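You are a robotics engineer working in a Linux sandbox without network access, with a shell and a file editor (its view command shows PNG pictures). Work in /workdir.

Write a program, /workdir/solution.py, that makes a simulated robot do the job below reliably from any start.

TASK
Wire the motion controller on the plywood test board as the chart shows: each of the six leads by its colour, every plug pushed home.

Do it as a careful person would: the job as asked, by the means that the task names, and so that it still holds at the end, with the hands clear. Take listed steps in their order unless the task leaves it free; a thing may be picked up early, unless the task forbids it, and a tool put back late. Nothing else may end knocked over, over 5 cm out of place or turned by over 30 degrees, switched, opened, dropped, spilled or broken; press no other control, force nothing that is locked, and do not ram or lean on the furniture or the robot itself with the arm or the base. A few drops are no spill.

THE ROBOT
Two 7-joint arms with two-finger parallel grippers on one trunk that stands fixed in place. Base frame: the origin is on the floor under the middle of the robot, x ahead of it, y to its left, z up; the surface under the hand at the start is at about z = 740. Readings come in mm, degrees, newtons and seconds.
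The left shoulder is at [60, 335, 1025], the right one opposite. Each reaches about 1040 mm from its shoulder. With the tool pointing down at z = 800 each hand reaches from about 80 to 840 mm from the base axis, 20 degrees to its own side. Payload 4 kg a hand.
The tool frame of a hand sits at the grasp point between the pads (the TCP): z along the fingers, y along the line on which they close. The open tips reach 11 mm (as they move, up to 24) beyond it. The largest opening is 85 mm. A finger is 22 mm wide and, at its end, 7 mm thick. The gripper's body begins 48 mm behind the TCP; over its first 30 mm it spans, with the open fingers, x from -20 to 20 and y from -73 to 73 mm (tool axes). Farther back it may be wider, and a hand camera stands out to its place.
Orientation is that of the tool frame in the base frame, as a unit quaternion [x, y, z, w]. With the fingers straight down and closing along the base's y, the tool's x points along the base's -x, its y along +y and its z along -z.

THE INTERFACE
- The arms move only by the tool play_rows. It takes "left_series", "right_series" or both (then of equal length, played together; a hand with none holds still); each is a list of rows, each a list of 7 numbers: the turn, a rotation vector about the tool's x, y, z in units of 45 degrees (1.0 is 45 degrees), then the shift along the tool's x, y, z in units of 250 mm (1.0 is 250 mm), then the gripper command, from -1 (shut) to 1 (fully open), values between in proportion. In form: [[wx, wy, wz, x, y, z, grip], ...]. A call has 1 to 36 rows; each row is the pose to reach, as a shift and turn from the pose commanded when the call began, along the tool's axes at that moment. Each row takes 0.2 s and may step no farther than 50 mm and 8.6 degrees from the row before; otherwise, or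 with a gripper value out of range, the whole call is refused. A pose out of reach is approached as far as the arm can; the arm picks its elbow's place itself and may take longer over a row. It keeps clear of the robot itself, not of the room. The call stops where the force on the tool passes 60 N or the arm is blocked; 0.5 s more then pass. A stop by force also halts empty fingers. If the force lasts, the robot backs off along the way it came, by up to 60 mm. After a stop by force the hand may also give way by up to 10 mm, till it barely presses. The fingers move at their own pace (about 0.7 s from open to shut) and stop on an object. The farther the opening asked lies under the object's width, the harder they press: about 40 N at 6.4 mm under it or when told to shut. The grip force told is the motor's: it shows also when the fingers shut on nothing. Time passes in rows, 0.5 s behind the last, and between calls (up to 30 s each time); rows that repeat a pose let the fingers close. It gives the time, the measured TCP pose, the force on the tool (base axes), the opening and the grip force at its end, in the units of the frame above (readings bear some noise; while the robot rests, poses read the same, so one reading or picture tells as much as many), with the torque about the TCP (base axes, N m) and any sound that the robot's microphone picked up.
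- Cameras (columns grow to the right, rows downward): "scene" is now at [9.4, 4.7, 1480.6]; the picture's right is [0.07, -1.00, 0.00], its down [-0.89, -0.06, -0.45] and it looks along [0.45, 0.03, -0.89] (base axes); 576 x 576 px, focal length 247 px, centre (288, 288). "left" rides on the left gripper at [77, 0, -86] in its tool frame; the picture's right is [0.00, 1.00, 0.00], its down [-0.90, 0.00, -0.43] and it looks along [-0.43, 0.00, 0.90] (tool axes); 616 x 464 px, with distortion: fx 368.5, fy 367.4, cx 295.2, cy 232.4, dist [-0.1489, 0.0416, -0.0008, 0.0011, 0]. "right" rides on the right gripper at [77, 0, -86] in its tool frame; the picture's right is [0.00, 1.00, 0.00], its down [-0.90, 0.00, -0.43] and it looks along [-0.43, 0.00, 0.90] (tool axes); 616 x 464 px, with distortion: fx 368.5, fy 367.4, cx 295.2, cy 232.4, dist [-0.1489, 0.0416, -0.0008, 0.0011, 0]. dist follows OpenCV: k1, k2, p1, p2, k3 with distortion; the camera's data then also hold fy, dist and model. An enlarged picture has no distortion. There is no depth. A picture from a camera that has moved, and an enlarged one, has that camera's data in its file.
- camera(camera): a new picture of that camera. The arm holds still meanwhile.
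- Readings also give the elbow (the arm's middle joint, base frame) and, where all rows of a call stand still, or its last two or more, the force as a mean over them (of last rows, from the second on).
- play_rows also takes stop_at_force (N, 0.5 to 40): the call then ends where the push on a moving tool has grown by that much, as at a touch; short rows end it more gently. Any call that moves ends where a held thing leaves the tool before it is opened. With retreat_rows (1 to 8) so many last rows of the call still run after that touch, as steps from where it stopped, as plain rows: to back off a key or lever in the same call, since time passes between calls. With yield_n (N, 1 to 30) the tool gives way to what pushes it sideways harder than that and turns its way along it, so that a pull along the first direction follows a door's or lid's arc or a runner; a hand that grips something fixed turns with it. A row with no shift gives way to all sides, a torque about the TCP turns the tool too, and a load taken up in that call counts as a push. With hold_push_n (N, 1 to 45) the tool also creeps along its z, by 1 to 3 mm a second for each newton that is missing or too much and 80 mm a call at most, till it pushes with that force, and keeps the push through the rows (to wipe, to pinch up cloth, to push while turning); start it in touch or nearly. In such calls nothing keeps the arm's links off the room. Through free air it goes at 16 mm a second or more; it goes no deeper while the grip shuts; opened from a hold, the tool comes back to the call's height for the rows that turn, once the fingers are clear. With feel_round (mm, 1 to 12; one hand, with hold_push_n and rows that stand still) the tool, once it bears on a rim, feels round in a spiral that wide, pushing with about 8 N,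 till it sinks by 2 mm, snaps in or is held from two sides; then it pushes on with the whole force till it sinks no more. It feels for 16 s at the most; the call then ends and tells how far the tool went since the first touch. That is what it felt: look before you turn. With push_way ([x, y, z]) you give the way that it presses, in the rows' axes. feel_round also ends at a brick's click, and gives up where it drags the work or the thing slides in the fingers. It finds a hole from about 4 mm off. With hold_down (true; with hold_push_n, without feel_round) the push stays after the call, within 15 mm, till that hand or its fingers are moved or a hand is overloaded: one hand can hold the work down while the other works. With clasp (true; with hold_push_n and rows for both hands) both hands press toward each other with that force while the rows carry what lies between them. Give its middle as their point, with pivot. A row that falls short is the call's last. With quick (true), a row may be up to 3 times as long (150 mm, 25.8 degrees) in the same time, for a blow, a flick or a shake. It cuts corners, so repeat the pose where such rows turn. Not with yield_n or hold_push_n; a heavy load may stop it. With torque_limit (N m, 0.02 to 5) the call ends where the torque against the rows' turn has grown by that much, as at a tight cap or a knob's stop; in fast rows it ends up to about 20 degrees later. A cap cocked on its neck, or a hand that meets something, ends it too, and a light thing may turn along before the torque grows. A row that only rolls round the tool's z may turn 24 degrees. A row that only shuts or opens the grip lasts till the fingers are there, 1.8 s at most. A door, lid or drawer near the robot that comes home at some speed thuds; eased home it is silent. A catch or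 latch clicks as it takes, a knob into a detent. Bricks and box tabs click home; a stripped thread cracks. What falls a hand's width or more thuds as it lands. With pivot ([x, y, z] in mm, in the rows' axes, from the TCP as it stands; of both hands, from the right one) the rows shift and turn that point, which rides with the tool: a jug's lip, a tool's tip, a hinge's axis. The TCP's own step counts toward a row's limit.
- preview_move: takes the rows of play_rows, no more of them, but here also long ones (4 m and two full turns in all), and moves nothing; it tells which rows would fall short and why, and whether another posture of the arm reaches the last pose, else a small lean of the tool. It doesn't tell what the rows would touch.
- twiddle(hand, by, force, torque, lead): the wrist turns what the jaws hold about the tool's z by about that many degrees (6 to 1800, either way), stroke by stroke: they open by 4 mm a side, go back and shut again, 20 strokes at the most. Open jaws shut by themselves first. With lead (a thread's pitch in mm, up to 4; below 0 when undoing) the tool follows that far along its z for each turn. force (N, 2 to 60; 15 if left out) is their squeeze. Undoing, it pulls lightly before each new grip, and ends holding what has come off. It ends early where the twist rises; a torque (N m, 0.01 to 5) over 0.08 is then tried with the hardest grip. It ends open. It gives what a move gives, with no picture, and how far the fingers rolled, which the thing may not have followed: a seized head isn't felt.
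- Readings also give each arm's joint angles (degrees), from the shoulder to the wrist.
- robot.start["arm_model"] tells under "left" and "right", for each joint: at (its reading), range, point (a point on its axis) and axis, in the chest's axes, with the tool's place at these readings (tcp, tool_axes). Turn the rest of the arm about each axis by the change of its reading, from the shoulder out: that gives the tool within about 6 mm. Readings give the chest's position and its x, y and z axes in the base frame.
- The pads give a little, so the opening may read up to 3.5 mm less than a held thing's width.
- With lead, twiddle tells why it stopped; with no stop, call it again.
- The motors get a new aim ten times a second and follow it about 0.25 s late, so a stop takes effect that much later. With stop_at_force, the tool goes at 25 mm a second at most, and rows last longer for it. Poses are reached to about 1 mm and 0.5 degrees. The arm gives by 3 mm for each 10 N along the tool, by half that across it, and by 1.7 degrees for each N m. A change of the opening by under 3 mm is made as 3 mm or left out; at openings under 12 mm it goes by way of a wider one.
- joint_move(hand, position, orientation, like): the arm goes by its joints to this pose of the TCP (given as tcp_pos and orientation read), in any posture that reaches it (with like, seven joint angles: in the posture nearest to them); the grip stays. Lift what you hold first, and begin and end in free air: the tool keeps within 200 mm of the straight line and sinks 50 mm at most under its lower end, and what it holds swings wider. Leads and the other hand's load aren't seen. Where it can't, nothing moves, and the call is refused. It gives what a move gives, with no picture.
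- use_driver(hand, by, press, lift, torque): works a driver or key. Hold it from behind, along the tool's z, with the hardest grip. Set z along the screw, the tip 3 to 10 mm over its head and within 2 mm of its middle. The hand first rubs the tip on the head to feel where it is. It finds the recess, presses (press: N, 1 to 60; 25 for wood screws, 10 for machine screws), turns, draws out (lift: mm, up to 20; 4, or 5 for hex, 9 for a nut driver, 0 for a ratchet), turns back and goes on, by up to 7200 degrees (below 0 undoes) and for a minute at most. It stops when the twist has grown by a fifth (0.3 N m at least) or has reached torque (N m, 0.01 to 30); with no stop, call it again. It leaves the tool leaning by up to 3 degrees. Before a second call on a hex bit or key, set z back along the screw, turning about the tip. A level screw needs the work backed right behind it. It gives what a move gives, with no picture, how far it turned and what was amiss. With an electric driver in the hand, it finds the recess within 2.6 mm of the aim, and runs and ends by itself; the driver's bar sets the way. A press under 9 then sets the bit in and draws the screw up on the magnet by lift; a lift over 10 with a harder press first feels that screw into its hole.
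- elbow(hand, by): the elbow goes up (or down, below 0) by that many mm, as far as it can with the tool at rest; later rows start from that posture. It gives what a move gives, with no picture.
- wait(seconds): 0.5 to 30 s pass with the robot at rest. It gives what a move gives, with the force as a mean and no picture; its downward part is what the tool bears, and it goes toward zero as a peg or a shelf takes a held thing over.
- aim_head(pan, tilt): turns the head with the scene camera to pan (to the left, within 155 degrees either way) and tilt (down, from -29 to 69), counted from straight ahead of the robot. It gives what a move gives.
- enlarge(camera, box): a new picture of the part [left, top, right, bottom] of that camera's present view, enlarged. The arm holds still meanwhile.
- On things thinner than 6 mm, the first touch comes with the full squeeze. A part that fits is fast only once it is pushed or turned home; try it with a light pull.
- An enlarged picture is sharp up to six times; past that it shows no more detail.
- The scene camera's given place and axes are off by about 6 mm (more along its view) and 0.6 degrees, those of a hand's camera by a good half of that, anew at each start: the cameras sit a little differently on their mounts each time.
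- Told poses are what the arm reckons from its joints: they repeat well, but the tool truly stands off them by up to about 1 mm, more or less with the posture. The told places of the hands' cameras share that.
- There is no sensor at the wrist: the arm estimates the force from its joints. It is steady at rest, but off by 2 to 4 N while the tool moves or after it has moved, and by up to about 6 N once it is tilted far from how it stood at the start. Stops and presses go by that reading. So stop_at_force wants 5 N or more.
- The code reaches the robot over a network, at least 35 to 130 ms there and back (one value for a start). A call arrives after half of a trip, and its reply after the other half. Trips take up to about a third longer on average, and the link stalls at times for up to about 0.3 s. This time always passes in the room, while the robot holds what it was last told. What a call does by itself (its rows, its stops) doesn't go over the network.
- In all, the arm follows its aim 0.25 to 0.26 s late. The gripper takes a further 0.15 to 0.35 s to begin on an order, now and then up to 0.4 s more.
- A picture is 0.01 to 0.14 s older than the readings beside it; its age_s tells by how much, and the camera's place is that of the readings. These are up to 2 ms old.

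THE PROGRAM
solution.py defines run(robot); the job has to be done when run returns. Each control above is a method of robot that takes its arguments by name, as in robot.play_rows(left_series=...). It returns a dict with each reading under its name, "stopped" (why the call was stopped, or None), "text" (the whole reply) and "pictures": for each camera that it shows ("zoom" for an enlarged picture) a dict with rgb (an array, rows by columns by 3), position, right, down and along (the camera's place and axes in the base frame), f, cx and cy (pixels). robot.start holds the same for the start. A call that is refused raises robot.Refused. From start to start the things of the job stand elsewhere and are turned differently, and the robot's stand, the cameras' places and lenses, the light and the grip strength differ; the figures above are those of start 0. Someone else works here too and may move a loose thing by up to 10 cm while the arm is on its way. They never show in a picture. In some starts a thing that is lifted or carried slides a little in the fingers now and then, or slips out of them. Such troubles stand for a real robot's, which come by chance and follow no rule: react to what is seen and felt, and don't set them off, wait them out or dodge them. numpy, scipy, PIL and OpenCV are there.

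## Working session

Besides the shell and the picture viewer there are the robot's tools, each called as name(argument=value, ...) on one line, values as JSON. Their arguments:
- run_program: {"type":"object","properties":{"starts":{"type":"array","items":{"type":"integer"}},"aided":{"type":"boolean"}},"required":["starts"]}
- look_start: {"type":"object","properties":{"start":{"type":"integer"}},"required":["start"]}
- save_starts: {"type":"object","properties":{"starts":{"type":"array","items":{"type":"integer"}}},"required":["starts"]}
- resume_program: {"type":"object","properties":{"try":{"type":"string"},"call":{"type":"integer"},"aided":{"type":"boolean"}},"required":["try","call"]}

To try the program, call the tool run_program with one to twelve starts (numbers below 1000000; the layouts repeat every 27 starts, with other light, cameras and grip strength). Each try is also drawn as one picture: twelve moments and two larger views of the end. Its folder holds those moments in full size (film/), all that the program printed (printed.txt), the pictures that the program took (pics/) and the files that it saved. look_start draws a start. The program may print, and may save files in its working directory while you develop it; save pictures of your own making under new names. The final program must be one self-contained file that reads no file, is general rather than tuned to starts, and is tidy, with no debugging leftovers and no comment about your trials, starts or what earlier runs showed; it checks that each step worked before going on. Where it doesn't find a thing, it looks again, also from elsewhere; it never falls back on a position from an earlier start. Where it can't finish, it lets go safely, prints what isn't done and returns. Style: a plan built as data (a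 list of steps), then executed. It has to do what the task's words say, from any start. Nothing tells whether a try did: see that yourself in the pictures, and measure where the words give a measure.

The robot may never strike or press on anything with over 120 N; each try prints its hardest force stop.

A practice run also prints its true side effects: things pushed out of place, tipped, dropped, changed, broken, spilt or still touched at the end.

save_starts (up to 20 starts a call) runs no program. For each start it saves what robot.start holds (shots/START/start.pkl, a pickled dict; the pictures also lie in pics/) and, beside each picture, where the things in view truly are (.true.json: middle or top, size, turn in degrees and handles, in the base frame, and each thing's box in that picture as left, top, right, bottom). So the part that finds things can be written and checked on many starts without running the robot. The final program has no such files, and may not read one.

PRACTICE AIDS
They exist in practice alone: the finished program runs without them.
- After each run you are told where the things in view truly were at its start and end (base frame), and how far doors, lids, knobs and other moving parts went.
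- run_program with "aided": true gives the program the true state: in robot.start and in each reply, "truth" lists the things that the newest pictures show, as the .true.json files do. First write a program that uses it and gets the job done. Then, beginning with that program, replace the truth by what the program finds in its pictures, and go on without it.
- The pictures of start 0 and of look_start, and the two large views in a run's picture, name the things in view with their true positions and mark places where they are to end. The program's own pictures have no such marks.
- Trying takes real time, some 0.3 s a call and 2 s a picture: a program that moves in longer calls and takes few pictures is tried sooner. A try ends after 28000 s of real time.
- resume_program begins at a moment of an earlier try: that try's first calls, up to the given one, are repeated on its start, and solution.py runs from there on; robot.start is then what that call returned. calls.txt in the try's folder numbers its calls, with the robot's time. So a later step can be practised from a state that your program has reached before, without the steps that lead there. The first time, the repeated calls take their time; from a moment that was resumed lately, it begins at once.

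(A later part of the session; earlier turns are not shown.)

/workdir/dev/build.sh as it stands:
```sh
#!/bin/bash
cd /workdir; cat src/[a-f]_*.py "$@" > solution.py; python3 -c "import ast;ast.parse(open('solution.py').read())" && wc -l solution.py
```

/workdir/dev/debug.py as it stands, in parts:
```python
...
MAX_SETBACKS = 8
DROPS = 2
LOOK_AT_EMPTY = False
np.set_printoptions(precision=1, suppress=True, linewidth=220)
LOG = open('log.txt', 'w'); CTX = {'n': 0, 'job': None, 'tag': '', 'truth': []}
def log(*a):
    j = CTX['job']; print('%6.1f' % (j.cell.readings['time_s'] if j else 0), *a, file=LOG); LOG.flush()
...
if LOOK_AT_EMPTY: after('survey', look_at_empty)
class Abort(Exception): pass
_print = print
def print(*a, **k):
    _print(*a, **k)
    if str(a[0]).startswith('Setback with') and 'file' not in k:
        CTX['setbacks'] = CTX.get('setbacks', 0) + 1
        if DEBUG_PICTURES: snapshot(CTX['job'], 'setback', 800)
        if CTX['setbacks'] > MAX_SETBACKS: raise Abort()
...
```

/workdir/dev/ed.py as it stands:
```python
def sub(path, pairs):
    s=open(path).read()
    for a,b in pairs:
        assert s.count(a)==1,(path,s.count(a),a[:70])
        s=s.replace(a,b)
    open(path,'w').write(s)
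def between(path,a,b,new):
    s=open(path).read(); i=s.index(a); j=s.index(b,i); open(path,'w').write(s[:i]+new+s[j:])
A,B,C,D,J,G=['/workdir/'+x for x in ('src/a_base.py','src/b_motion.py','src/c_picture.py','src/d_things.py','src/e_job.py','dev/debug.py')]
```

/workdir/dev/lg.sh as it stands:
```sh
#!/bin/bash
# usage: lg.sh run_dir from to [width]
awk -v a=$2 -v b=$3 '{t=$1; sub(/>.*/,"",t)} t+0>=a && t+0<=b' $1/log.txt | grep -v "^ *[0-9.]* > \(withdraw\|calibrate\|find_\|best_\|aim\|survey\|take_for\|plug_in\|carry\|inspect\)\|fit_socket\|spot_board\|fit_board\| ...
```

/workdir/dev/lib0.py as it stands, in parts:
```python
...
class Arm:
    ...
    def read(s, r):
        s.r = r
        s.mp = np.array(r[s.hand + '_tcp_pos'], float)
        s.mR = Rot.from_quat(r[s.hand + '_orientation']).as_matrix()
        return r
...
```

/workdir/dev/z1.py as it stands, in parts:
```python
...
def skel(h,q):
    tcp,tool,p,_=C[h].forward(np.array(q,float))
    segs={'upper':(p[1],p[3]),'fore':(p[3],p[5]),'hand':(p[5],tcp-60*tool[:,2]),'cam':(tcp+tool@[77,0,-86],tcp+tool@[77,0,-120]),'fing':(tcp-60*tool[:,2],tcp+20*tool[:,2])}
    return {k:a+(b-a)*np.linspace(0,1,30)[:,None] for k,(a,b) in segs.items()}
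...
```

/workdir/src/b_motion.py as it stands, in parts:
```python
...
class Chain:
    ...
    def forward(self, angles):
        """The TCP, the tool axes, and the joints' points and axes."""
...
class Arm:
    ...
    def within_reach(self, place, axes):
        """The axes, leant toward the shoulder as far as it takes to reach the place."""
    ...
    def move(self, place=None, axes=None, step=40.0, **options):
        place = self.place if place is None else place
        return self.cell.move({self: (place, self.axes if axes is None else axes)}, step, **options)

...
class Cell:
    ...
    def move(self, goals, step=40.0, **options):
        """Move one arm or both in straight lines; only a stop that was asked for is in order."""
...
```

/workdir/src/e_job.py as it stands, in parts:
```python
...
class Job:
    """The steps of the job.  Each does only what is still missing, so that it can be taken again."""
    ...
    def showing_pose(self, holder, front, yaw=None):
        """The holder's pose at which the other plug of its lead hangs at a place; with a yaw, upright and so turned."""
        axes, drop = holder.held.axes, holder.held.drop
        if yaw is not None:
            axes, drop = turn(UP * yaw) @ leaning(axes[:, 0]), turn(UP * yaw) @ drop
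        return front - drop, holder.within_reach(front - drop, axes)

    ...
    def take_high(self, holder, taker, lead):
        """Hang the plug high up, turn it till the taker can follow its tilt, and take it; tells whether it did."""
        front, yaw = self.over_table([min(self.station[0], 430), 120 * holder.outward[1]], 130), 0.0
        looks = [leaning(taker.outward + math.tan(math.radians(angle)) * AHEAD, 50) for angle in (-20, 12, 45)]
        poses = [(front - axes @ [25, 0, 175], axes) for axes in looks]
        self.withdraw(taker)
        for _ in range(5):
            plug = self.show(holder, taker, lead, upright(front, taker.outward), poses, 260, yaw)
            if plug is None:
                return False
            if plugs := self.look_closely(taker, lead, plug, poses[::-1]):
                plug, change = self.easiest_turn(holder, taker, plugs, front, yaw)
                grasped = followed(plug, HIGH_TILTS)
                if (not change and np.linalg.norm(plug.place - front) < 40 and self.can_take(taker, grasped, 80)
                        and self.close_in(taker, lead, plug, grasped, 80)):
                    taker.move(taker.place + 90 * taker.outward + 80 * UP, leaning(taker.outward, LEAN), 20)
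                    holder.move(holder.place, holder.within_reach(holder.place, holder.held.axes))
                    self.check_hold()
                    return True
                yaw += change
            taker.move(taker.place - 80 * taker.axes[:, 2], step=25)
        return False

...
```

```bash
cd /workdir; python3 - <<'E'
s=open('dev/fake.py').read()
s=s.replace("""    def play_rows(s,**k):
        for h in s.ch:""","""    def play_rows(s,**k):
        track={h:[s.q[h]] for h in s.ch}
        for h in s.ch:""").replace("s.q[h]=q; m=","s.q[h]=q; track[h].append(q); m=")
s=s.replace("g=_gap(s); w=[f.function for f in __import__('inspect').stack()[1:9] if 'e_job' in f.filename][0];","g=min(_gap(s,{h:t[min(i,len(t)-1)] for h,t in track.items()}) for i in range(0,max(map(len,track.values()))+1,2)); w='/'.join([f.function for f in __import__('inspect').stack()[1:9] if 'e_job' in f.filename][:2]);")
s=s.replace("def _gap(s):","def _gap(s,q):").replace("s.ch[h].forward(s.q[h]); t=","s.ch[h].forward(q[h]); t=")
open('dev/fake.py','w').write(s)
E
(python3 dev/fake.py 0 0 3 9;WILD=35 python3 dev/fake.py 0 2 3 4 6 7 8 10) | cut -c1-600 > /tmp/a.txt & (WILD=35 python3 dev/fake.py 0 1 5 9 14 11 12 13 15 16| cut -c1-600); wait; cat /tmp/a.txt
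```

```text
start 1 sim time 1382 margin 2 ('left', 6, array([ 431.,   50., 1241.])) [] {('left', 6, 'show'): (5, 2), ('left', 6, 'take_high'): (6, 2)} {'views/show': 168, 'views/look_closely': 168, 'hand_over/take_other_end': 146, 'carry_to/carry_to_station': 133} {'hang': 12, 'low': 12, 'high': 18} cpu 12
start 5 sim time 1397 margin 2 ('left', 6, array([ 448.,  156., 1233.])) [] {('left', 6, 'show'): (5, 2), ('left', 6, 'take_high'): (9, 2)} {'take_high/take_other_end': 165, 'close_in/take_high': 165, 'take_for_pushing/close_in': 165, 'hand_over/take_other_end': 148, 'carry_to/carry_to_station': 133} {'hang': 12, 'low': 13, 'high': 19} cpu 12
start 9 sim time 1335 margin 4 ('right', 6, array([ 467., -128., 1260.])) [] {} {'views/show': 163, 'views/look_closely': 146, 'close_in/take_low': 146, 'take_high/take_other_end': 166, 'carry_to/carry_to_station': 129} {'hang': 12, 'low': 16, 'high': 16} cpu 11
start 14 sim time 1554 margin 2 ('right', 7, array([ 366., -174., 1222.])) [] {('right', 7, 'show'): (1, 2)} {'views/show': 166, 'views/look_closely': 166, 'take_high/take_other_end': 160, 'hand_over/take_other_end': 156, 'carry_to/carry_to_station': 121} {'hang': 12, 'low': 13, 'high': 24} cpu 15
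start 11 sim time 1430 margin 3 ('right', 6, array([ 480., -189., 1240.])) [] {} {'rise/withdraw': 169, 'views/show': 167, 'withdraw/take_high': 167, 'views/look_closely': 168, 'hand_over/take_other_end': 168, 'carry_to/carry_to_station': 124} {'hang': 12, 'low': 13, 'high': 21} cpu 11
start 12 sim time 1318 margin 3 ('right', 6, array([ 448.,  -46., 1221.])) [] {} {'views/show': 149, 'show/take_high': 161, 'views/look_closely': 150, 'take_high/take_other_end': 135, 'close_in/take_high': 155, 'carry_to/carry_to_station': 124} {'hang': 12, 'low': 14, 'high': 16} cpu 11
start 13 sim time 1371 margin 5 ('left', 6, array([ 502.,  130., 1208.])) [] {} {'views/look_closely': 159, 'close_in/take_low': 159, 'hand_over/take_other_end': 149, 'carry_to/carry_to_station': 139} {'hang': 12, 'low': 14, 'high': 17} cpu 11
start 15 sim time 1446 margin 3 ('right', 6, array([ 512., -174., 1249.])) [] {} {'views/show': 166, 'views/look_closely': 166, 'hand_over/take_other_end': 159, 'take_high/take_other_end': 154, 'carry_to/carry_to_station': 121} {'hang': 12, 'low': 14, 'high': 20} cpu 12
start 16 sim time 1470 margin 2 ('right', 7, array([ 390., -198., 1192.])) [] {('right', 7, 'show'): (1, 2)} {'views/show': 157, 'show/take_high': 165, 'views/look_closely': 157, 'take_high/take_other_end': 139, 'close_in/take_high': 165, 'hand_over/take_other_end': 147, 'carry_to/carry_to_station': 113} {'hang': 12, 'low': 13, 'high': 21} cpu 13
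start 0 sim time 766 margin 7 ('left', 6, array([ 572.,  318., 1170.])) [] {} {} {'hang': 12, 'low': 12} cpu 5
start 3 sim time 773 margin 3 ('left', 6, array([ 590.,  250., 1170.])) [] {} {} {'hang': 12, 'low': 12} cpu 5
start 9 sim time 761 margin 7 ('left', 6, array([ 594.,  404., 1170.])) [] {} {} {'hang': 12, 'low': 12} cpu 4
start 2 sim time 1377 margin 3 ('left', 4, array([378., 180., 844.])) [] {} {'rise/withdraw': 164, 'views/show': 165, 'withdraw/take_high': 164, 'views/look_closely': 165, 'take_high/take_other_end': 153, 'hand_over/take_other_end': 147, 'carry_to/carry_to_station': 139} {'hang': 12, 'low': 13, 'high': 18} cpu 12
start 3 sim time 1567 margin 0 ('right', 7, array([ 401., -195., 1177.])) [] {('right', 7, 'show'): (6, 0)} {'views/show': 157, 'show/take_high': 162, 'views/look_closely': 156, 'take_high/take_other_end': 138, 'close_in/take_high': 162, 'hand_over/take_other_end': 131, 'carry_to/carry_to_station': 138} {'hang': 12, 'low': 13, 'high': 24} cpu 15
start 4 sim time 1427 margin 2 ('left', 7, array([ 344.,  110., 1181.])) [] {('left', 7, 'show'): (1, 2)} {'rise/withdraw': 143, 'views/look_closely': 163, 'withdraw/take_high': 142, 'take_high/take_other_end': 158, 'carry_to/carry_to_station': 121, 'back_out/withdraw': 162} {'hang': 12, 'low': 15, 'high': 19} cpu 10
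start 6 sim time 1520 margin -40 ('right', 6, array([ 413., -192., 1177.])) [] {('left', 4, 'views'): (1, 3), ('left', 4, 'carry_to'): (4, 2), ('left', 6, 'show'): (5, 1), ('left', 6, 'take_high'): (10, 2), ('right', 4, 'hand_over'): (12, -6), ('right', 6, 'take_high'): (9, -40), ('right', 6, 'carry_to'): (14, -39), ('right', 4, 'carry_to'): (11, -1)} {'rise/withdraw': 157, 'hand_over/take_other_end': 124, 'withdraw/take_high': 157, 'carry_to/carry_to_station': 148} {'hang': 12, 'low': 13, 'high': 22} cpu 13
start 7 sim time 1542 margin 2 ('right', 4, array([362.,  12., 933.])) [] {('right', 4, 'close_in'): (6, 2), ('left', 6, 'show'): (2, 3), ('left', 6, 'take_high'): (4, 3), ('right', 7, 'show'): (2, 2)} {'hand_over/take_other_end': 166, 'carry_to/carry_to_station': 147} {'hang': 12, 'low': 13, 'high': 24} cpu 14
start 8 sim time 1413 margin 1 ('left', 6, array([ 436.,   67., 1237.])) ["swing left ['show', 'take_high']"] {('left', 6, 'show'): (9, 1), ('left', 6, 'take_high'): (10, 1)} {'views/show': 161, 'views/look_closely': 138, 'take_high/take_other_end': 168, 'take_for_pushing/close_in': 125, 'hand_over/take_other_end': 121, 'carry_to/carry_to_station': 125, 'close_in/take_low': 125} {'hang': 12, 'low': 13, 'high': 19} cpu 12
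start 10 sim time 1468 margin 1 ('left', 6, array([ 432.,   40., 1223.])) [] {('left', 6, 'show'): (6, 1), ('left', 6, 'take_high'): (11, 1), ('right', 7, 'show'): (1, 3)} {'rise/withdraw': 147, 'views/show': 142, 'withdraw/take_high': 147, 'show/take_high': 150, 'views/look_closely': 142, 'take_high/take_other_end': 133, 'close_in/take_high': 145, 'hand_over/take_other_end': 137, 'carry_to/carry_to_station': 145} {'hang': 12, 'low': 13, 'high': 21} cpu 12
```

```bash
cd /workdir; cat > dev/gp.py <<'E'
import sys; sys.argv=sys.argv[:1]+sys.argv[1:]
src=open('/workdir/dev/fake.py').read()
src=src.replace("    return round(np.linalg.norm(skel('left')[:,None]-skel('right')[None],axis=2).min())","""    D=np.linalg.norm(skel('left')[:,None]-skel('right')[None],axis=2); i,j=np.unravel_index(D.argmin(),D.shape)
    if D.min()<140:
        w='/'.join([f.function for f in __import__('inspect').stack()[1:10] if 'e_job' in f.filename][:2])
        if getattr(s,'lastw',0)!=(w,s.t) or D.min()<s.lastd-8:
            s.lastd=D.min(); print(w,round(D.min()),'L',i,'R',j,*[np.round(np.r_[s.ch[h].forward(q[h])[0],s.ch[h].forward(q[h])[2][5],s.ch[h].forward(q[h])[2][3]]).astype(int) for h in ('left','right')])
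        s.lastw=(w,s.t)
    return round(D.min())""")
exec(src)
E
WILD=35 python3 dev/gp.py 0 16 8 | cut -c1-200 | sed 's/  */ /g'
```

```text
take_high/take_other_end 140 L 24 R 14 [ 422 46 1177 422 46 1486 232 283 1406] [ 426 5 971 426 -172 1224 188 -245 1416]
take_high/take_other_end 140 L 24 R 14 [ 422 46 1177 422 46 1486 232 283 1406] [ 426 5 971 426 -172 1224 188 -245 1416]
carry_to/carry_to_station 130 L 23 R 35 [ 443 130 1125 400 240 1411 100 326 1443] [ 442 16 927 358 -83 1208 176 -232 1417]
carry_to/carry_to_station 118 L 23 R 35 [ 445 139 1119 398 254 1402 95 328 1444] [ 444 17 922 350 -72 1203 175 -225 1415]
carry_to/carry_to_station 118 L 23 R 35 [ 445 139 1119 398 254 1402 95 328 1444] [ 444 17 922 350 -72 1203 175 -225 1415]
carry_to/carry_to_station 134 L 23 R 35 [ 449 147 1122 449 223 1422 146 304 1436] [ 448 13 914 354 -76 1195 182 -222 1413]
carry_to/carry_to_station 134 L 23 R 35 [ 449 147 1122 449 223 1422 146 304 1436] [ 448 13 914 354 -76 1195 182 -222 1413]
start 16 sim time 1470 margin 2 ('right', 7, array([ 390., -198., 1192.])) [] {('right', 7, 'show'): (1, 2)} {'views/show': 157, 'show/take_high': 165, 'views/look_closely': 157, 'take_high/take_other
hand_over/take_other_end 131 L 0 R 12 [ 398 120 825 398 268 1096 264 223 1377] [ 387 17 1099 210 112 1334 146 -187 1411]
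hand_over/take_other_end 121 L 0 R 11 [ 398 106 816 398 261 1084 274 218 1369] [ 385 27 1101 208 122 1336 148 -178 1407]
hand_over/take_other_end 121 L 0 R 11 [ 398 106 816 398 261 1084 274 218 1369] [ 385 27 1101 208 122 1336 148 -178 1407]
hand_over/take_other_end 121 L 0 R 11 [ 398 106 816 398 261 1084 274 218 1369] [ 385 27 1101 208 122 1336 148 -178 1407]
views/look_closely 138 L 1 R 11 [ 384 115 868 371 292 1122 231 246 1400] [ 385 27 1101 208 122 1336 148 -178 1407]
close_in/take_low 138 L 1 R 11 [ 384 115 868 371 292 1122 231 246 1400] [ 385 27 1101 208 122 1336 148 -178 1407]
close_in/take_low 136 L 1 R 11 [ 379 102 846 334 289 1089 252 240 1388] [ 385 27 1101 208 122 1336 148 -178 1407]
close_in/take_low 125 L 0 R 11 [ 382 87 826 337 274 1069 272 223 1372] [ 385 27 1101 208 122 1336 148 -178 1407]
take_for_pushing/close_in 125 L 0 R 11 [ 382 87 826 337 274 1069 272 223 1372] [ 385 27 1101 208 122 1336 148 -178 1407]
carry_to/carry_to_station 125 L 0 R 11 [ 382 87 826 337 274 1069 272 223 1372] [ 385 27 1101 208 122 1336 148 -178 1407]
carry_to/carry_to_station 138 L 23 R 35 [ 387 156 1102 387 294 1380 82 336 1445] [ 406 -11 909 331 -84 1200 174 -245 1421]
start 8 sim time 1413 margin 1 ('left', 6, array([ 436., 67., 1237.])) ["swing left ['show', 'take_high']"] {('left', 6, 'show'): (9, 1), ('left', 6, 'take_high'): (10, 1)} {'views/show': 161, 'view
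```

```bash
cd /workdir; cat > /tmp/e.py <<'E'
exec(open('/workdir/dev/ed.py').read())
sub(J,[("holder.move(holder.place, holder.within_reach(holder.place, holder.held.axes))","holder.move(axes=self.showing_pose(holder, front, 0.0)[1])")])
sub(G,[("class Abort(Exception): pass","""_take_low = Job.take_low
def take_low(self, holder, taker, lead):
    CTX['takes'] = CTX.get('takes', 0) + 1
    if HIGH_EVERY and (CTX['takes'] + int(abs(sum(self.cell.robot.start['left_tcp_pos'])) * 10)) % HIGH_EVERY == 0: log('  TEST HIGH'); return False
    return _take_low(self, holder, taker, lead)
Job.take_low = take_low
class Abort(Exception): pass"""),("DROPS = 2\n","DROPS = 2\nHIGH_EVERY = 3\n")])
E
python3 /tmp/e.py && dev/build.sh dev/debug.py; WILD=35 python3 dev/fake.py 0 6 | cut -c1-500
```

```text
1644 solution.py
start 6 sim time 1505 margin -6 ('right', 4, array([ 384., -134.,  980.])) [] {('left', 4, 'views'): (1, 3), ('left', 4, 'carry_to'): (4, 2), ('left', 6, 'show'): (5, 1), ('left', 6, 'take_high'): (10, 2), ('right', 4, 'hand_over'): (12, -6), ('right', 4, 'carry_to'): (10, -1)} {'rise/withdraw': 157, 'hand_over/take_other_end': 124, 'withdraw/take_high': 157, 'carry_to/carry_to_station': 148} {'hang': 12, 'low': 13, 'high': 22} cpu 13
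```

run_program(starts=[14,26,9,10], aided=true)

```text
start 14: the program ran to its end; ended at 761 s after 406 calls; force stops 0; side effects: cw power plug out is still touched; cw power lead is still touched; picture: runs/021_start14/film.png
truly, at the start (base frame, mm): red lead middle [587.0, -363.0, 743.0]; red plug middle [586.0, -258.0, 747.0], turned -97.0 degrees; red plug middle [625.0, -265.0, 747.0], turned -90.0 degrees; green lead middle [755.0, 387.0, 743.0]; green plug middle [719.0, 289.0, 747.0], turned -94.0 degrees; green plug middle [758.0, 282.0, 747.0], turned -91.0 degrees; blue lead middle [438.0, -304.0, 743.0]; blue plug middle [430.0, -200.0, 747.0], turned -93.0 degrees; blue plug middle [470.0, -204.0, 747.0], turned -86.0 degrees; yellow lead middle [364.0, 352.0, 743.0]; yellow plug middle [384.0, 249.0, 746.0], turned -64.0 degrees; yellow plug middle [421.0, 264.0, 746.0], turned -54.0 degrees; white lead middle [771.0, -351.0, 743.0]; white plug middle [709.0, -266.0, 746.0], turned -64.0 degrees; white plug middle [745.0, -249.0, 746.0], turned -48.0 degrees; black lead middle [670.0, 383.0, 743.0]
truly, at the end (base frame, mm): red lead middle [587.0, -363.0, 743.0]; red plug middle [586.0, -258.0, 747.0], turned -97.0 degrees; red plug middle [625.0, -265.0, 747.0], turned -90.0 degrees; green lead middle [755.0, 387.0, 743.0]; green plug middle [719.0, 289.0, 747.0], turned -94.0 degrees; green plug middle [758.0, 282.0, 747.0], turned -91.0 degrees; blue lead middle [438.0, -304.0, 743.0]; blue plug middle [430.0, -200.0, 747.0], turned -93.0 degrees; blue plug middle [470.0, -204.0, 747.0], turned -86.0 degrees; yellow lead middle [611.0, -48.0, 869.0]; yellow plug middle [668.0, -67.0, 791.0], turned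 30.0 degrees; yellow plug middle [560.0, 4.0, 794.0], turned -90.0 degrees; white lead middle [608.0, -116.0, 799.0]; white plug middle [560.0, -38.0, 793.0], turned 89.0 degrees; white plug middle [664.0, -123.0, 785.0], turned -63.0 degrees; black lead middle [372.0, -84.0, 873.0]
Setback with the yellow lead from LIMIT to SENSOR: test drop.
Setback with the yellow lead from LIMIT to SENSOR: the left hand cannot reach [311. 310. 744.].
Setback with the black lead from POWER to SUPPLY: test drop.
Setback with the black lead from POWER to SUPPLY: stopped in row 21 (right hand): the arm was blocked; the commanded pose is now the measured one.
Setback with the black lead from POWER to SUPPLY: stopped in row 7 (left hand): the arm was blocked; the commanded pose is now the measured one.
Setback with the black lead from POWER to SUPPLY: stopped in row 8 (right hand): the arm was blocked; the commanded pose is now the measured one.
Setback with the black lead from POWER to SUPPLY: stopped in row 8 (right hand): the arm was blocked; the commanded pose is now the measured one.
Setback with the black lead from POWER to SUPPLY: stopped in row 8 (right hand): the arm was blocked; the commanded pose is now the measured one.
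Setback with the black lead from POWER to SUPPLY: stopped in row 10 (left hand): the held thing left the tool; the commanded pose is now the measured one.
ABORTED

start 26: the program ran to its end; ended at 924 s after 457 calls; force stops 0; side effects: cw limit plug in is still touched; cw limit plug out is still touched; cw limit lead is still touched; picture: runs/021_start26/film.png
truly, at the start (base frame, mm): red lead middle [624.0, -306.0, 743.0]; red plug middle [588.0, -209.0, 747.0], turned -71.0 degrees; red plug middle [628.0, -200.0, 747.0], turned -54.0 degrees; green lead middle [673.0, 417.0, 743.0]; green plug middle [672.0, 312.0, 747.0], turned -74.0 degrees; green plug middle [711.0, 319.0, 747.0], turned -71.0 degrees; blue lead middle [376.0, -304.0, 743.0]; blue plug middle [390.0, -200.0, 747.0], turned -105.0 degrees; blue plug middle [428.0, -212.0, 747.0], turned -98.0 degrees; yellow lead middle [482.0, 369.0, 743.0]; yellow plug middle [455.0, 267.0, 746.0], turned -90.0 degrees; yellow plug middle [495.0, 264.0, 746.0], turned -80.0 degrees; white lead middle [679.0, -386.0, 743.0]; white plug middle [654.0, -284.0, 746.0], turned -89.0 degrees; white plug middle [694.0, -282.0, 746.0], turned -71.0 degrees; black lead middle [573.0, 380.0, 743.0]
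truly, at the end (base frame, mm): red lead middle [624.0, -306.0, 743.0]; red plug middle [588.0, -209.0, 747.0], turned -71.0 degrees; red plug middle [628.0, -200.0, 747.0], turned -46.0 degrees; green lead middle [673.0, 417.0, 743.0]; green plug middle [672.0, 312.0, 747.0], turned -74.0 degrees; blue lead middle [376.0, -304.0, 743.0]; blue plug middle [390.0, -200.0, 747.0], turned -75.0 degrees; blue plug middle [428.0, -212.0, 747.0], turned -98.0 degrees; yellow lead middle [408.0, -7.0, 972.0]; yellow plug middle [429.0, -115.0, 957.0], turned -87.0 degrees; yellow plug middle [410.0, 172.0, 955.0], turned 90.0 degrees; white lead middle [644.0, -68.0, 829.0]; white plug middle [664.0, -123.0, 785.0], turned -63.0 degrees; white plug middle [560.0, -38.0, 793.0], turned 89.0 degrees; black lead middle [573.0, 380.0, 743.0]; black plug middle [564.0, 277.0, 746.0], turned -75.0 degrees
Setback with the white lead from PROBE to PLATE: test drop.
Setback with the yellow lead from LIMIT to SENSOR: stopped in row 18 (left hand): the held thing left the tool; the commanded pose is now the measured one.
Setback with the yellow lead from LIMIT to SENSOR: the yellow plug does not hang so that it can be taken.
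Setback with the yellow lead from LIMIT to SENSOR: stopped in row 10 (right hand): the held thing left the tool; the commanded pose is now the measured one.
Setback with the yellow lead from LIMIT to SENSOR: the yellow plug does not go into SENSOR.
Setback with the yellow lead from LIMIT to SENSOR: stopped in row 6 (right hand): the arm was blocked; the commanded pose is now the measured one.
Setback with the yellow lead from LIMIT to SENSOR: stopped in row 6 (right hand): the arm was blocked; the commanded pose is now the measured one.
Setback with the yellow lead from LIMIT to SENSOR: stopped in row 6 (right hand): the arm was blocked; the commanded pose is now the measured one.
Setback with the yellow lead from LIMIT to SENSOR: stopped in row 6 (right hand): the arm was blocked; the commanded pose is now the measured one.
ABORTED

start 9: the program ran to its end; ended at 1213 s after 646 calls; force stops 0; side effects: cw y plug in is still touched; cw y lead is still touched; picture: runs/021_start9/film.png
truly, at the start (base frame, mm): red lead middle [682.0, -209.0, 748.0]; red plug middle [649.0, -113.0, 748.0], turned -78.0 degrees; red plug middle [688.0, -105.0, 747.0], turned 61.0 degrees; green lead middle [700.0, 502.0, 744.0]; green plug middle [717.0, 400.0, 747.0], turned -151.0 degrees; green plug middle [735.0, 407.0, 747.0], turned 176.0 degrees; blue lead middle [415.0, -159.0, 743.0]; blue plug middle [433.0, -55.0, 747.0], turned -107.0 degrees; blue plug middle [471.0, -70.0, 747.0], turned -101.0 degrees; yellow lead middle [345.0, 361.0, 743.0]; yellow plug middle [378.0, 261.0, 746.0], turned -56.0 degrees; yellow plug middle [413.0, 281.0, 746.0], turned -47.0 degrees; white lead middle [648.0, -284.0, 743.0]; white plug middle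 [617.0, -183.0, 746.0], turned -82.0 degrees; white plug middle [657.0, -179.0, 746.0], turned -28.0 degrees; black lead middle [646.0, 512.0, 744.0]
truly, at the end (base frame, mm): red lead middle [690.0, -208.0, 747.0]; red plug middle [652.0, -113.0, 747.0], turned 49.0 degrees; red plug middle [688.0, -105.0, 747.0], turned 47.0 degrees; green lead middle [472.0, -262.0, 1127.0]; green plug middle [476.0, -302.0, 1025.0], turned 168.0 degrees; green plug middle [515.0, -218.0, 1042.0], turned 43.0 degrees; blue lead middle [415.0, -159.0, 743.0]; blue plug middle [433.0, -56.0, 747.0], turned 53.0 degrees; blue plug middle [471.0, -70.0, 747.0], turned -103.0 degrees; yellow lead middle [607.0, 43.0, 859.0]; yellow plug middle [668.0, 33.0, 791.0], turned 31.0 degrees; yellow plug middle [560.0, 104.0, 793.0], turned -90.0 degrees; white lead middle [437.0, -242.0, 757.0]; white plug middle [467.0, -298.0, 747.0], turned 121.0 degrees; white plug middle [395.0, -95.0, 750.0], turned -141.0 degrees; black lead middle [620.0, 71.0, 888.0]
Setback with the white lead from PROBE to PLATE: the white plug does not go into PLATE.
Setback with the white lead from PROBE to PLATE: stopped in row 5 (left hand): the held thing left the tool; the commanded pose is now the measured one.
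Setback with the white lead from PROBE to PLATE: the white plug does not hang so that it can be taken.
Setback with the white lead from PROBE to PLATE: the white lead is no longer where it was seen.
Setback with the white lead from PROBE to PLATE: the white lead is no longer where it was seen.
Setback with the white lead from PROBE to PLATE: the white lead is no longer where it was seen.
Setback with the green lead from Y to Y MOTOR: stopped in row 15 (left hand): the held thing left the tool; the commanded pose is now the measured one.
Setback with the green lead from Y to Y MOTOR: test drop.
Setback with the green lead from Y to Y MOTOR: the green plug does not hang so that it can be taken.
ABORTED

start 10: the program ran to its end; ended at 1881 s after 1078 calls; force stops 0; side effects: cw z lead is still touched; picture: runs/021_start10/film.png
truly, at the start (base frame, mm): red lead middle [622.0, -261.0, 743.0]; red plug middle [614.0, -156.0, 747.0], turned -93.0 degrees; red plug middle [654.0, -161.0, 747.0], turned -87.0 degrees; green lead middle [644.0, 450.0, 743.0]; green plug middle [636.0, 346.0, 747.0], turned -78.0 degrees; green plug middle [676.0, 351.0, 747.0], turned -75.0 degrees; blue lead middle [498.0, -225.0, 743.0]; blue plug middle [473.0, -123.0, 747.0], turned -84.0 degrees; blue plug middle [513.0, -121.0, 747.0], turned -77.0 degrees; yellow lead middle [453.0, 462.0, 743.0]; yellow plug middle [417.0, 362.0, 746.0], turned -95.0 degrees; yellow plug middle [457.0, 356.0, 746.0], turned -85.0 degrees; white lead middle [800.0, -181.0, 743.0]; white plug middle [775.0, -79.0, 746.0], turned -86.0 degrees; white plug middle [815.0, -77.0, 746.0], turned -70.0 degrees; black lead middle [566.0, 460.0, 743.0]
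truly, at the end (base frame, mm): red lead middle [627.0, 170.0, 834.0]; red plug middle [561.0, 230.0, 793.0], turned 89.0 degrees; red plug middle [670.0, 213.0, 823.0], turned -91.0 degrees; green lead middle [617.0, 183.0, 891.0]; green plug middle [670.0, 155.0, 823.0], turned 89.0 degrees; green plug middle [560.0, 188.0, 793.0], turned -91.0 degrees; blue lead middle [450.0, -268.0, 1124.0]; blue plug middle [412.0, -296.0, 995.0], turned 112.0 degrees; blue plug middle [507.0, -215.0, 1086.0], turned -142.0 degrees; yellow lead middle [607.0, 17.0, 810.0]; yellow plug middle [668.0, 33.0, 791.0], turned -151.0 degrees; yellow plug middle [560.0, 104.0, 793.0], turned 177.0 degrees; white lead middle [618.0, 46.0, 795.0]; white plug middle [664.0, -23.0, 785.0], turned -61.0 degrees; white plug middle [560.0, 62.0, 793.0], turned 89.0 degrees; black lead middle [570.0, 76.0, 844.0]
Setback with the white lead from PROBE to PLATE: test drop.
Setback with the white lead from PROBE to PLATE: the white plug does not hang so that it can be taken.
Setback with the white lead from PROBE to PLATE: the white plug does not hang so that it can be taken.
Setback with the yellow lead from LIMIT to SENSOR: stopped in row 19 (left hand): the held thing left the tool; the commanded pose is now the measured one.
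Setback with the yellow lead from LIMIT to SENSOR: test drop.
Setback with the blue lead from Z to Z MOTOR: stopped in row 20 (left hand): the held thing left the tool; the commanded pose is now the measured one.
Setback with the blue lead from Z to Z MOTOR: the blue plug does not hang so that it can be taken.
Setback with the blue lead from Z to Z MOTOR: the blue lead is not to be seen.
Setback with the blue lead from Z to Z MOTOR: the blue lead is not to be seen.
ABORTED
```

```bash
cd /workdir; dev/lg.sh runs/021_start14 230 800 230 | grep -v "INHAND\|spot_plugs\|SNAP\|> close_in\|> easiest\|> feel\|> gather" | sed 's/ F\[[^]]*\]//g' | head -90
```

```text
 230.7 push 20.0, 'feel_round': 5} ['the right : [-0.7, 0.5, -9.9]', 'heard: snap', 
 248.0 > pick_up yellow
 258.8 < feel_down 2.50
 264.2 TEST DROP left [ 383. 256. 1168.]
 266.0 ! play_rows {} ['heard: thud']
 267.4 SETBACK in pick_up test drop | l [382 256 1168] w0.0 q[-18 4 -34 81 2 96 53] | r [480 -290 1060] w85.3 q[10 15 6 86 -1 79 86]
 274.3 > pick_up yellow
 278.3 SETBACK in feel_down the left hand cannot reach [311. 310. 744.] | l [308 288 848] w29.9 q[-5 15 -17 137 8 29 -79] | r [480 -290 1060] w85.3 q[10 15 6 86 -1 79 86]
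 285.3 > pick_up yellow
 294.1 < feel_down 15.12
 296.7 push 6} []
 303.2 < feel_down 15.32
 305.8 push 6} []
 312.4 < feel_down 15.22
 319.3 < feel_down 9.32
 324.5 > take_low left right yellow
 358.2 spot_hanging [52, 53] q 0.82 d [-7.9 1.3 -6.2] tilt [3.2 0.7] 3 yaw 94 ERR [-0. -0.7 -0.5] yaw -100.0 tilt 3
 362.2 fit_plug [54, 55] q 0.78 d [0.5 0.5 0. ] tilt [3.2 1.5] 4 yaw 88 ERR [ 0.6 -0.2 -0.5] yaw -100.0 tilt 3
 366.9 < close_in True | l [410 91 1144] w11.9 q[14 17 -29 70 8 94 -131] | r [392 25 812] w13.3 q[41 44 -35 118 89 52 36]
 366.9 > hand_over left right
 381.3 < hand_over None | l [410 156 988] w50.0 q[-36 20 -50 111 -18 51 -90] | r [398 -24 1099] w13.3 q[38 24 -44 88 54 92 99]
 381.3 TEST HIGH
 381.3 > take_high right left yellow
 406.6 spot_hanging [60, 61, 62] q 0.88 d [ -8. -0.7 -13.5] tilt [-2. 1.3] 2 yaw 75 ERR [-0. 0.7 3.2] yaw 63.0 tilt 1
 414.3 fit_plug [63, 64, 65] q 0.76 d [0.3 1.2 0.3] tilt [1. 1.] 1 yaw 69 ERR [0.3 1.4 3.5] yaw 63.0 tilt 1
 414.3 < easiest_turn [<[ 403.1 -119.4 854.8] z[ -1. 1. -57.]> -69.62] | l [371 -8 1001] w85.0 q[-2 10 -32 132 -92 26 -56] | r [397 -169 1179] w13.0 q[-9 13 -45 72 9 99 160]
 433.2 spot_hanging [67, 68, 69] q 0.89 d [-1.7 0.3 -0.7] tilt [ 1.2 -0.4] 1 yaw 23 ERR [-0. 1. 2.] yaw -6.0 tilt 1
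 440.9 fit_plug [70, 71, 72] q 0.84 d [0.3 0.2 0.6] tilt [ 1.6 -0.2] 2 yaw 85 ERR [0.3 1.1 2.6] yaw -6.0 tilt 1
 440.9 < easiest_turn [<[ 409.4 -119.6 867.9] z[ 0. 2. -57.]> 0] | l [371 -9 1000] w85.0 q[-2 10 -32 132 -92 26 -56] | r [364 -132 1193] w13.0 q[4 10 -36 71 6 101 86]
 448.4 < close_in True | l [411 -106 899] w13.0 q[26 34 -15 101 -38 33 -92] | r [364 -132 1193] w13.0 q[4 10 -36 71 6 101 86]
 482.8 push 20.0, 'feel_round': 5} ['the left : [-4.3, 3.4, -10.4]', 
 490.4 push 20.0, 'pivot': [6.45, 0.0, 32.0]} ['heard: snap']
 492.6 push 2} []
 520.3 push 20.0, 'feel_round': 5} ['the right : [4.1, 0.2, -13.1]', 'heard: snap', 
 534.9 > pick_up black
 547.8 < feel_down 2.50
 557.2 > take_low left right black
 586.7 spot_hanging [89, 90] q 0.95 d [-5.4 3.9 -6.6] tilt [ 3.6 -0.4] 4 yaw -178
 591.3 fit_plug [91, 92] q 0.88 d [-0.6 -0.2 0.6] tilt [3. 0.8] 3 yaw 177
 596.5 < close_in True | l [410 90 1142] w11.9 q[15 18 -28 70 8 94 -131] | r [392 27 813] w13.3 q[43 43 -33 117 87 52 36]
 596.5 > hand_over left right
 610.9 < hand_over None | l [410 155 986] w50.0 q[-36 20 -51 111 -18 51 -91] | r [399 -25 1099] w13.0 q[40 23 -40 87 53 92 100]
 610.9 > take_low right left black
 622.4 spot_hanging [97, 98] q 1.00 d [ -3.5 -6.4 -11. ] tilt [-0.9 0.2] 1 yaw 95
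 627.2 fit_plug [99, 100] q 0.95 d [-0. 0. -0.1] tilt [2.3 1.4] 3 yaw 91
 632.6 < close_in True | l [406 30 807] w11.9 q[-6 45 -39 119 -23 12 -89] | r [399 -24 1099] w13.0 q[40 23 -40 87 53 92 100]
 640.6 TEST DROP right [315. -25. 998.]
 642.2 ! play_rows {} ['heard: thud']
 643.8 SETBACK in carry_to_station test drop | l [494 87 998] w11.9 q[-19 19 -42 110 -21 30 -122] | r [315 -25 998] w0.0 q[38 13 -44 117 52 60 69]
 655.5 > pick_up black
 655.5 TEST HIGH
 655.5 > take_high left right black
 678.0 spot_hanging [105, 106, 107] q 0.68 d [-26.7 33. 11. ] tilt [-21.1 -33.6] 40 yaw -1
 689.5 fit_plug [108, 109, 110] q 0.60 d [ 0.3 -3.1 2. ] tilt [-29.2 -35.5] 46 yaw 67
 689.5 < easiest_turn [<[384.4 149.9 881. ] z[ 32. -26. -40.]> 167.46] | l [410 181 1183] w11.9 q[-8 14 -43 69 9 101 -122] | r [369 9 999] w85.3 q[27 8 1 133 -92 32 -56]
 711.1 spot_hanging [112, 113, 114] q 0.93 d [-1.3 4.3 2.4] tilt [37. 27.7] 46 yaw -143
 718.4 fit_plug [115, 116, 117] q 0.57 d [-0.4 -0.2 0. ] tilt [36. 28.7] 46 yaw -140
 718.4 < easiest_turn [<[409. 124.1 870.4] z[-26. 32. -40.]> 0] | l [378 98 1173] w11.9 q[-10 32 -90 69 34 108 34] | r [369 9 998] w85.3 q[27 8 0 133 -92 32 -56]
 725.6 < close_in True | l [378 98 1173] w11.9 q[-10 32 -90 69 34 108 34] | r [411 98 890] w13.3 q[27 38 -1 121 -107 46 -84]
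 747.3 ! play_rows {} ['stopped in row 21 (right hand): the arm was blocked; the commanded pose is now the measured one']
 747.3 SETBACK in carry_to_station stopped in row 21 (right hand): the arm was blocked; the commanded pose is now the measured one | l [392 107 1044] w11.9 q[-14 1 -26 117 -38 50 -107] | r [450 -30 894] w13.3 
 747.3 > pick_up black
 749.9 ! play_rows {} ['stopped in row 7 (left hand): the arm was blocked; the commanded pose is now the measured one']
 749.9 SETBACK in carry_to_station stopped in row 7 (left hand): the arm was blocked; the commanded pose is now the measured one | l [394 108 1045] w11.9 q[-14 1 -26 116 -38 50 -107] | r [453 -21 894] w13.3 q[
 749.9 > pick_up black
 752.8 ! play_rows {} ['stopped in row 8 (right hand): the arm was blocked; the commanded pose is now the measured one']
 752.8 SETBACK in carry_to_station stopped in row 8 (right hand): the arm was blocked; the commanded pose is now the measured one | l [395 109 1045] w11.9 q[-13 1 -25 116 -38 50 -107] | r [454 -21 894] w13.3 q
 752.8 > pick_up black
 755.6 ! play_rows {} ['stopped in row 8 (right hand): the arm was blocked; the commanded pose is now the measured one']
 755.6 SETBACK in carry_to_station stopped in row 8 (right hand): the arm was blocked; the commanded pose is now the measured one | l [395 109 1046] w11.9 q[-13 1 -25 116 -38 50 -107] | r [452 -21 895] w13.3 q
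 755.6 > pick_up black
 758.4 ! play_rows {} ['stopped in row 8 (right hand): the arm was blocked; the commanded pose is now the measured one']
 758.4 SETBACK in carry_to_station stopped in row 8 (right hand): the arm was blocked; the commanded pose is now the measured one | l [396 109 1046] w11.9 q[-13 1 -24 116 -38 50 -107] | r [453 -21 895] w13.3 q
 758.4 > give_up black
 758.4 > hand_over left right
 761.1 ! play_rows {} ['stopped in row 10 (left hand): the held thing left the tool; the commanded pose is now the measured one']
 761.1 SETBACK in hand_over stopped in row 10 (left hand): the held thing left the tool; the commanded pose is now the measured one | l [414 138 1090] w0.0 q[-5 10 -27 91 -9 75 -112] | r [416 -86 867] w13.3 q[6
 761.1 ABORTED
 761.1 END
```

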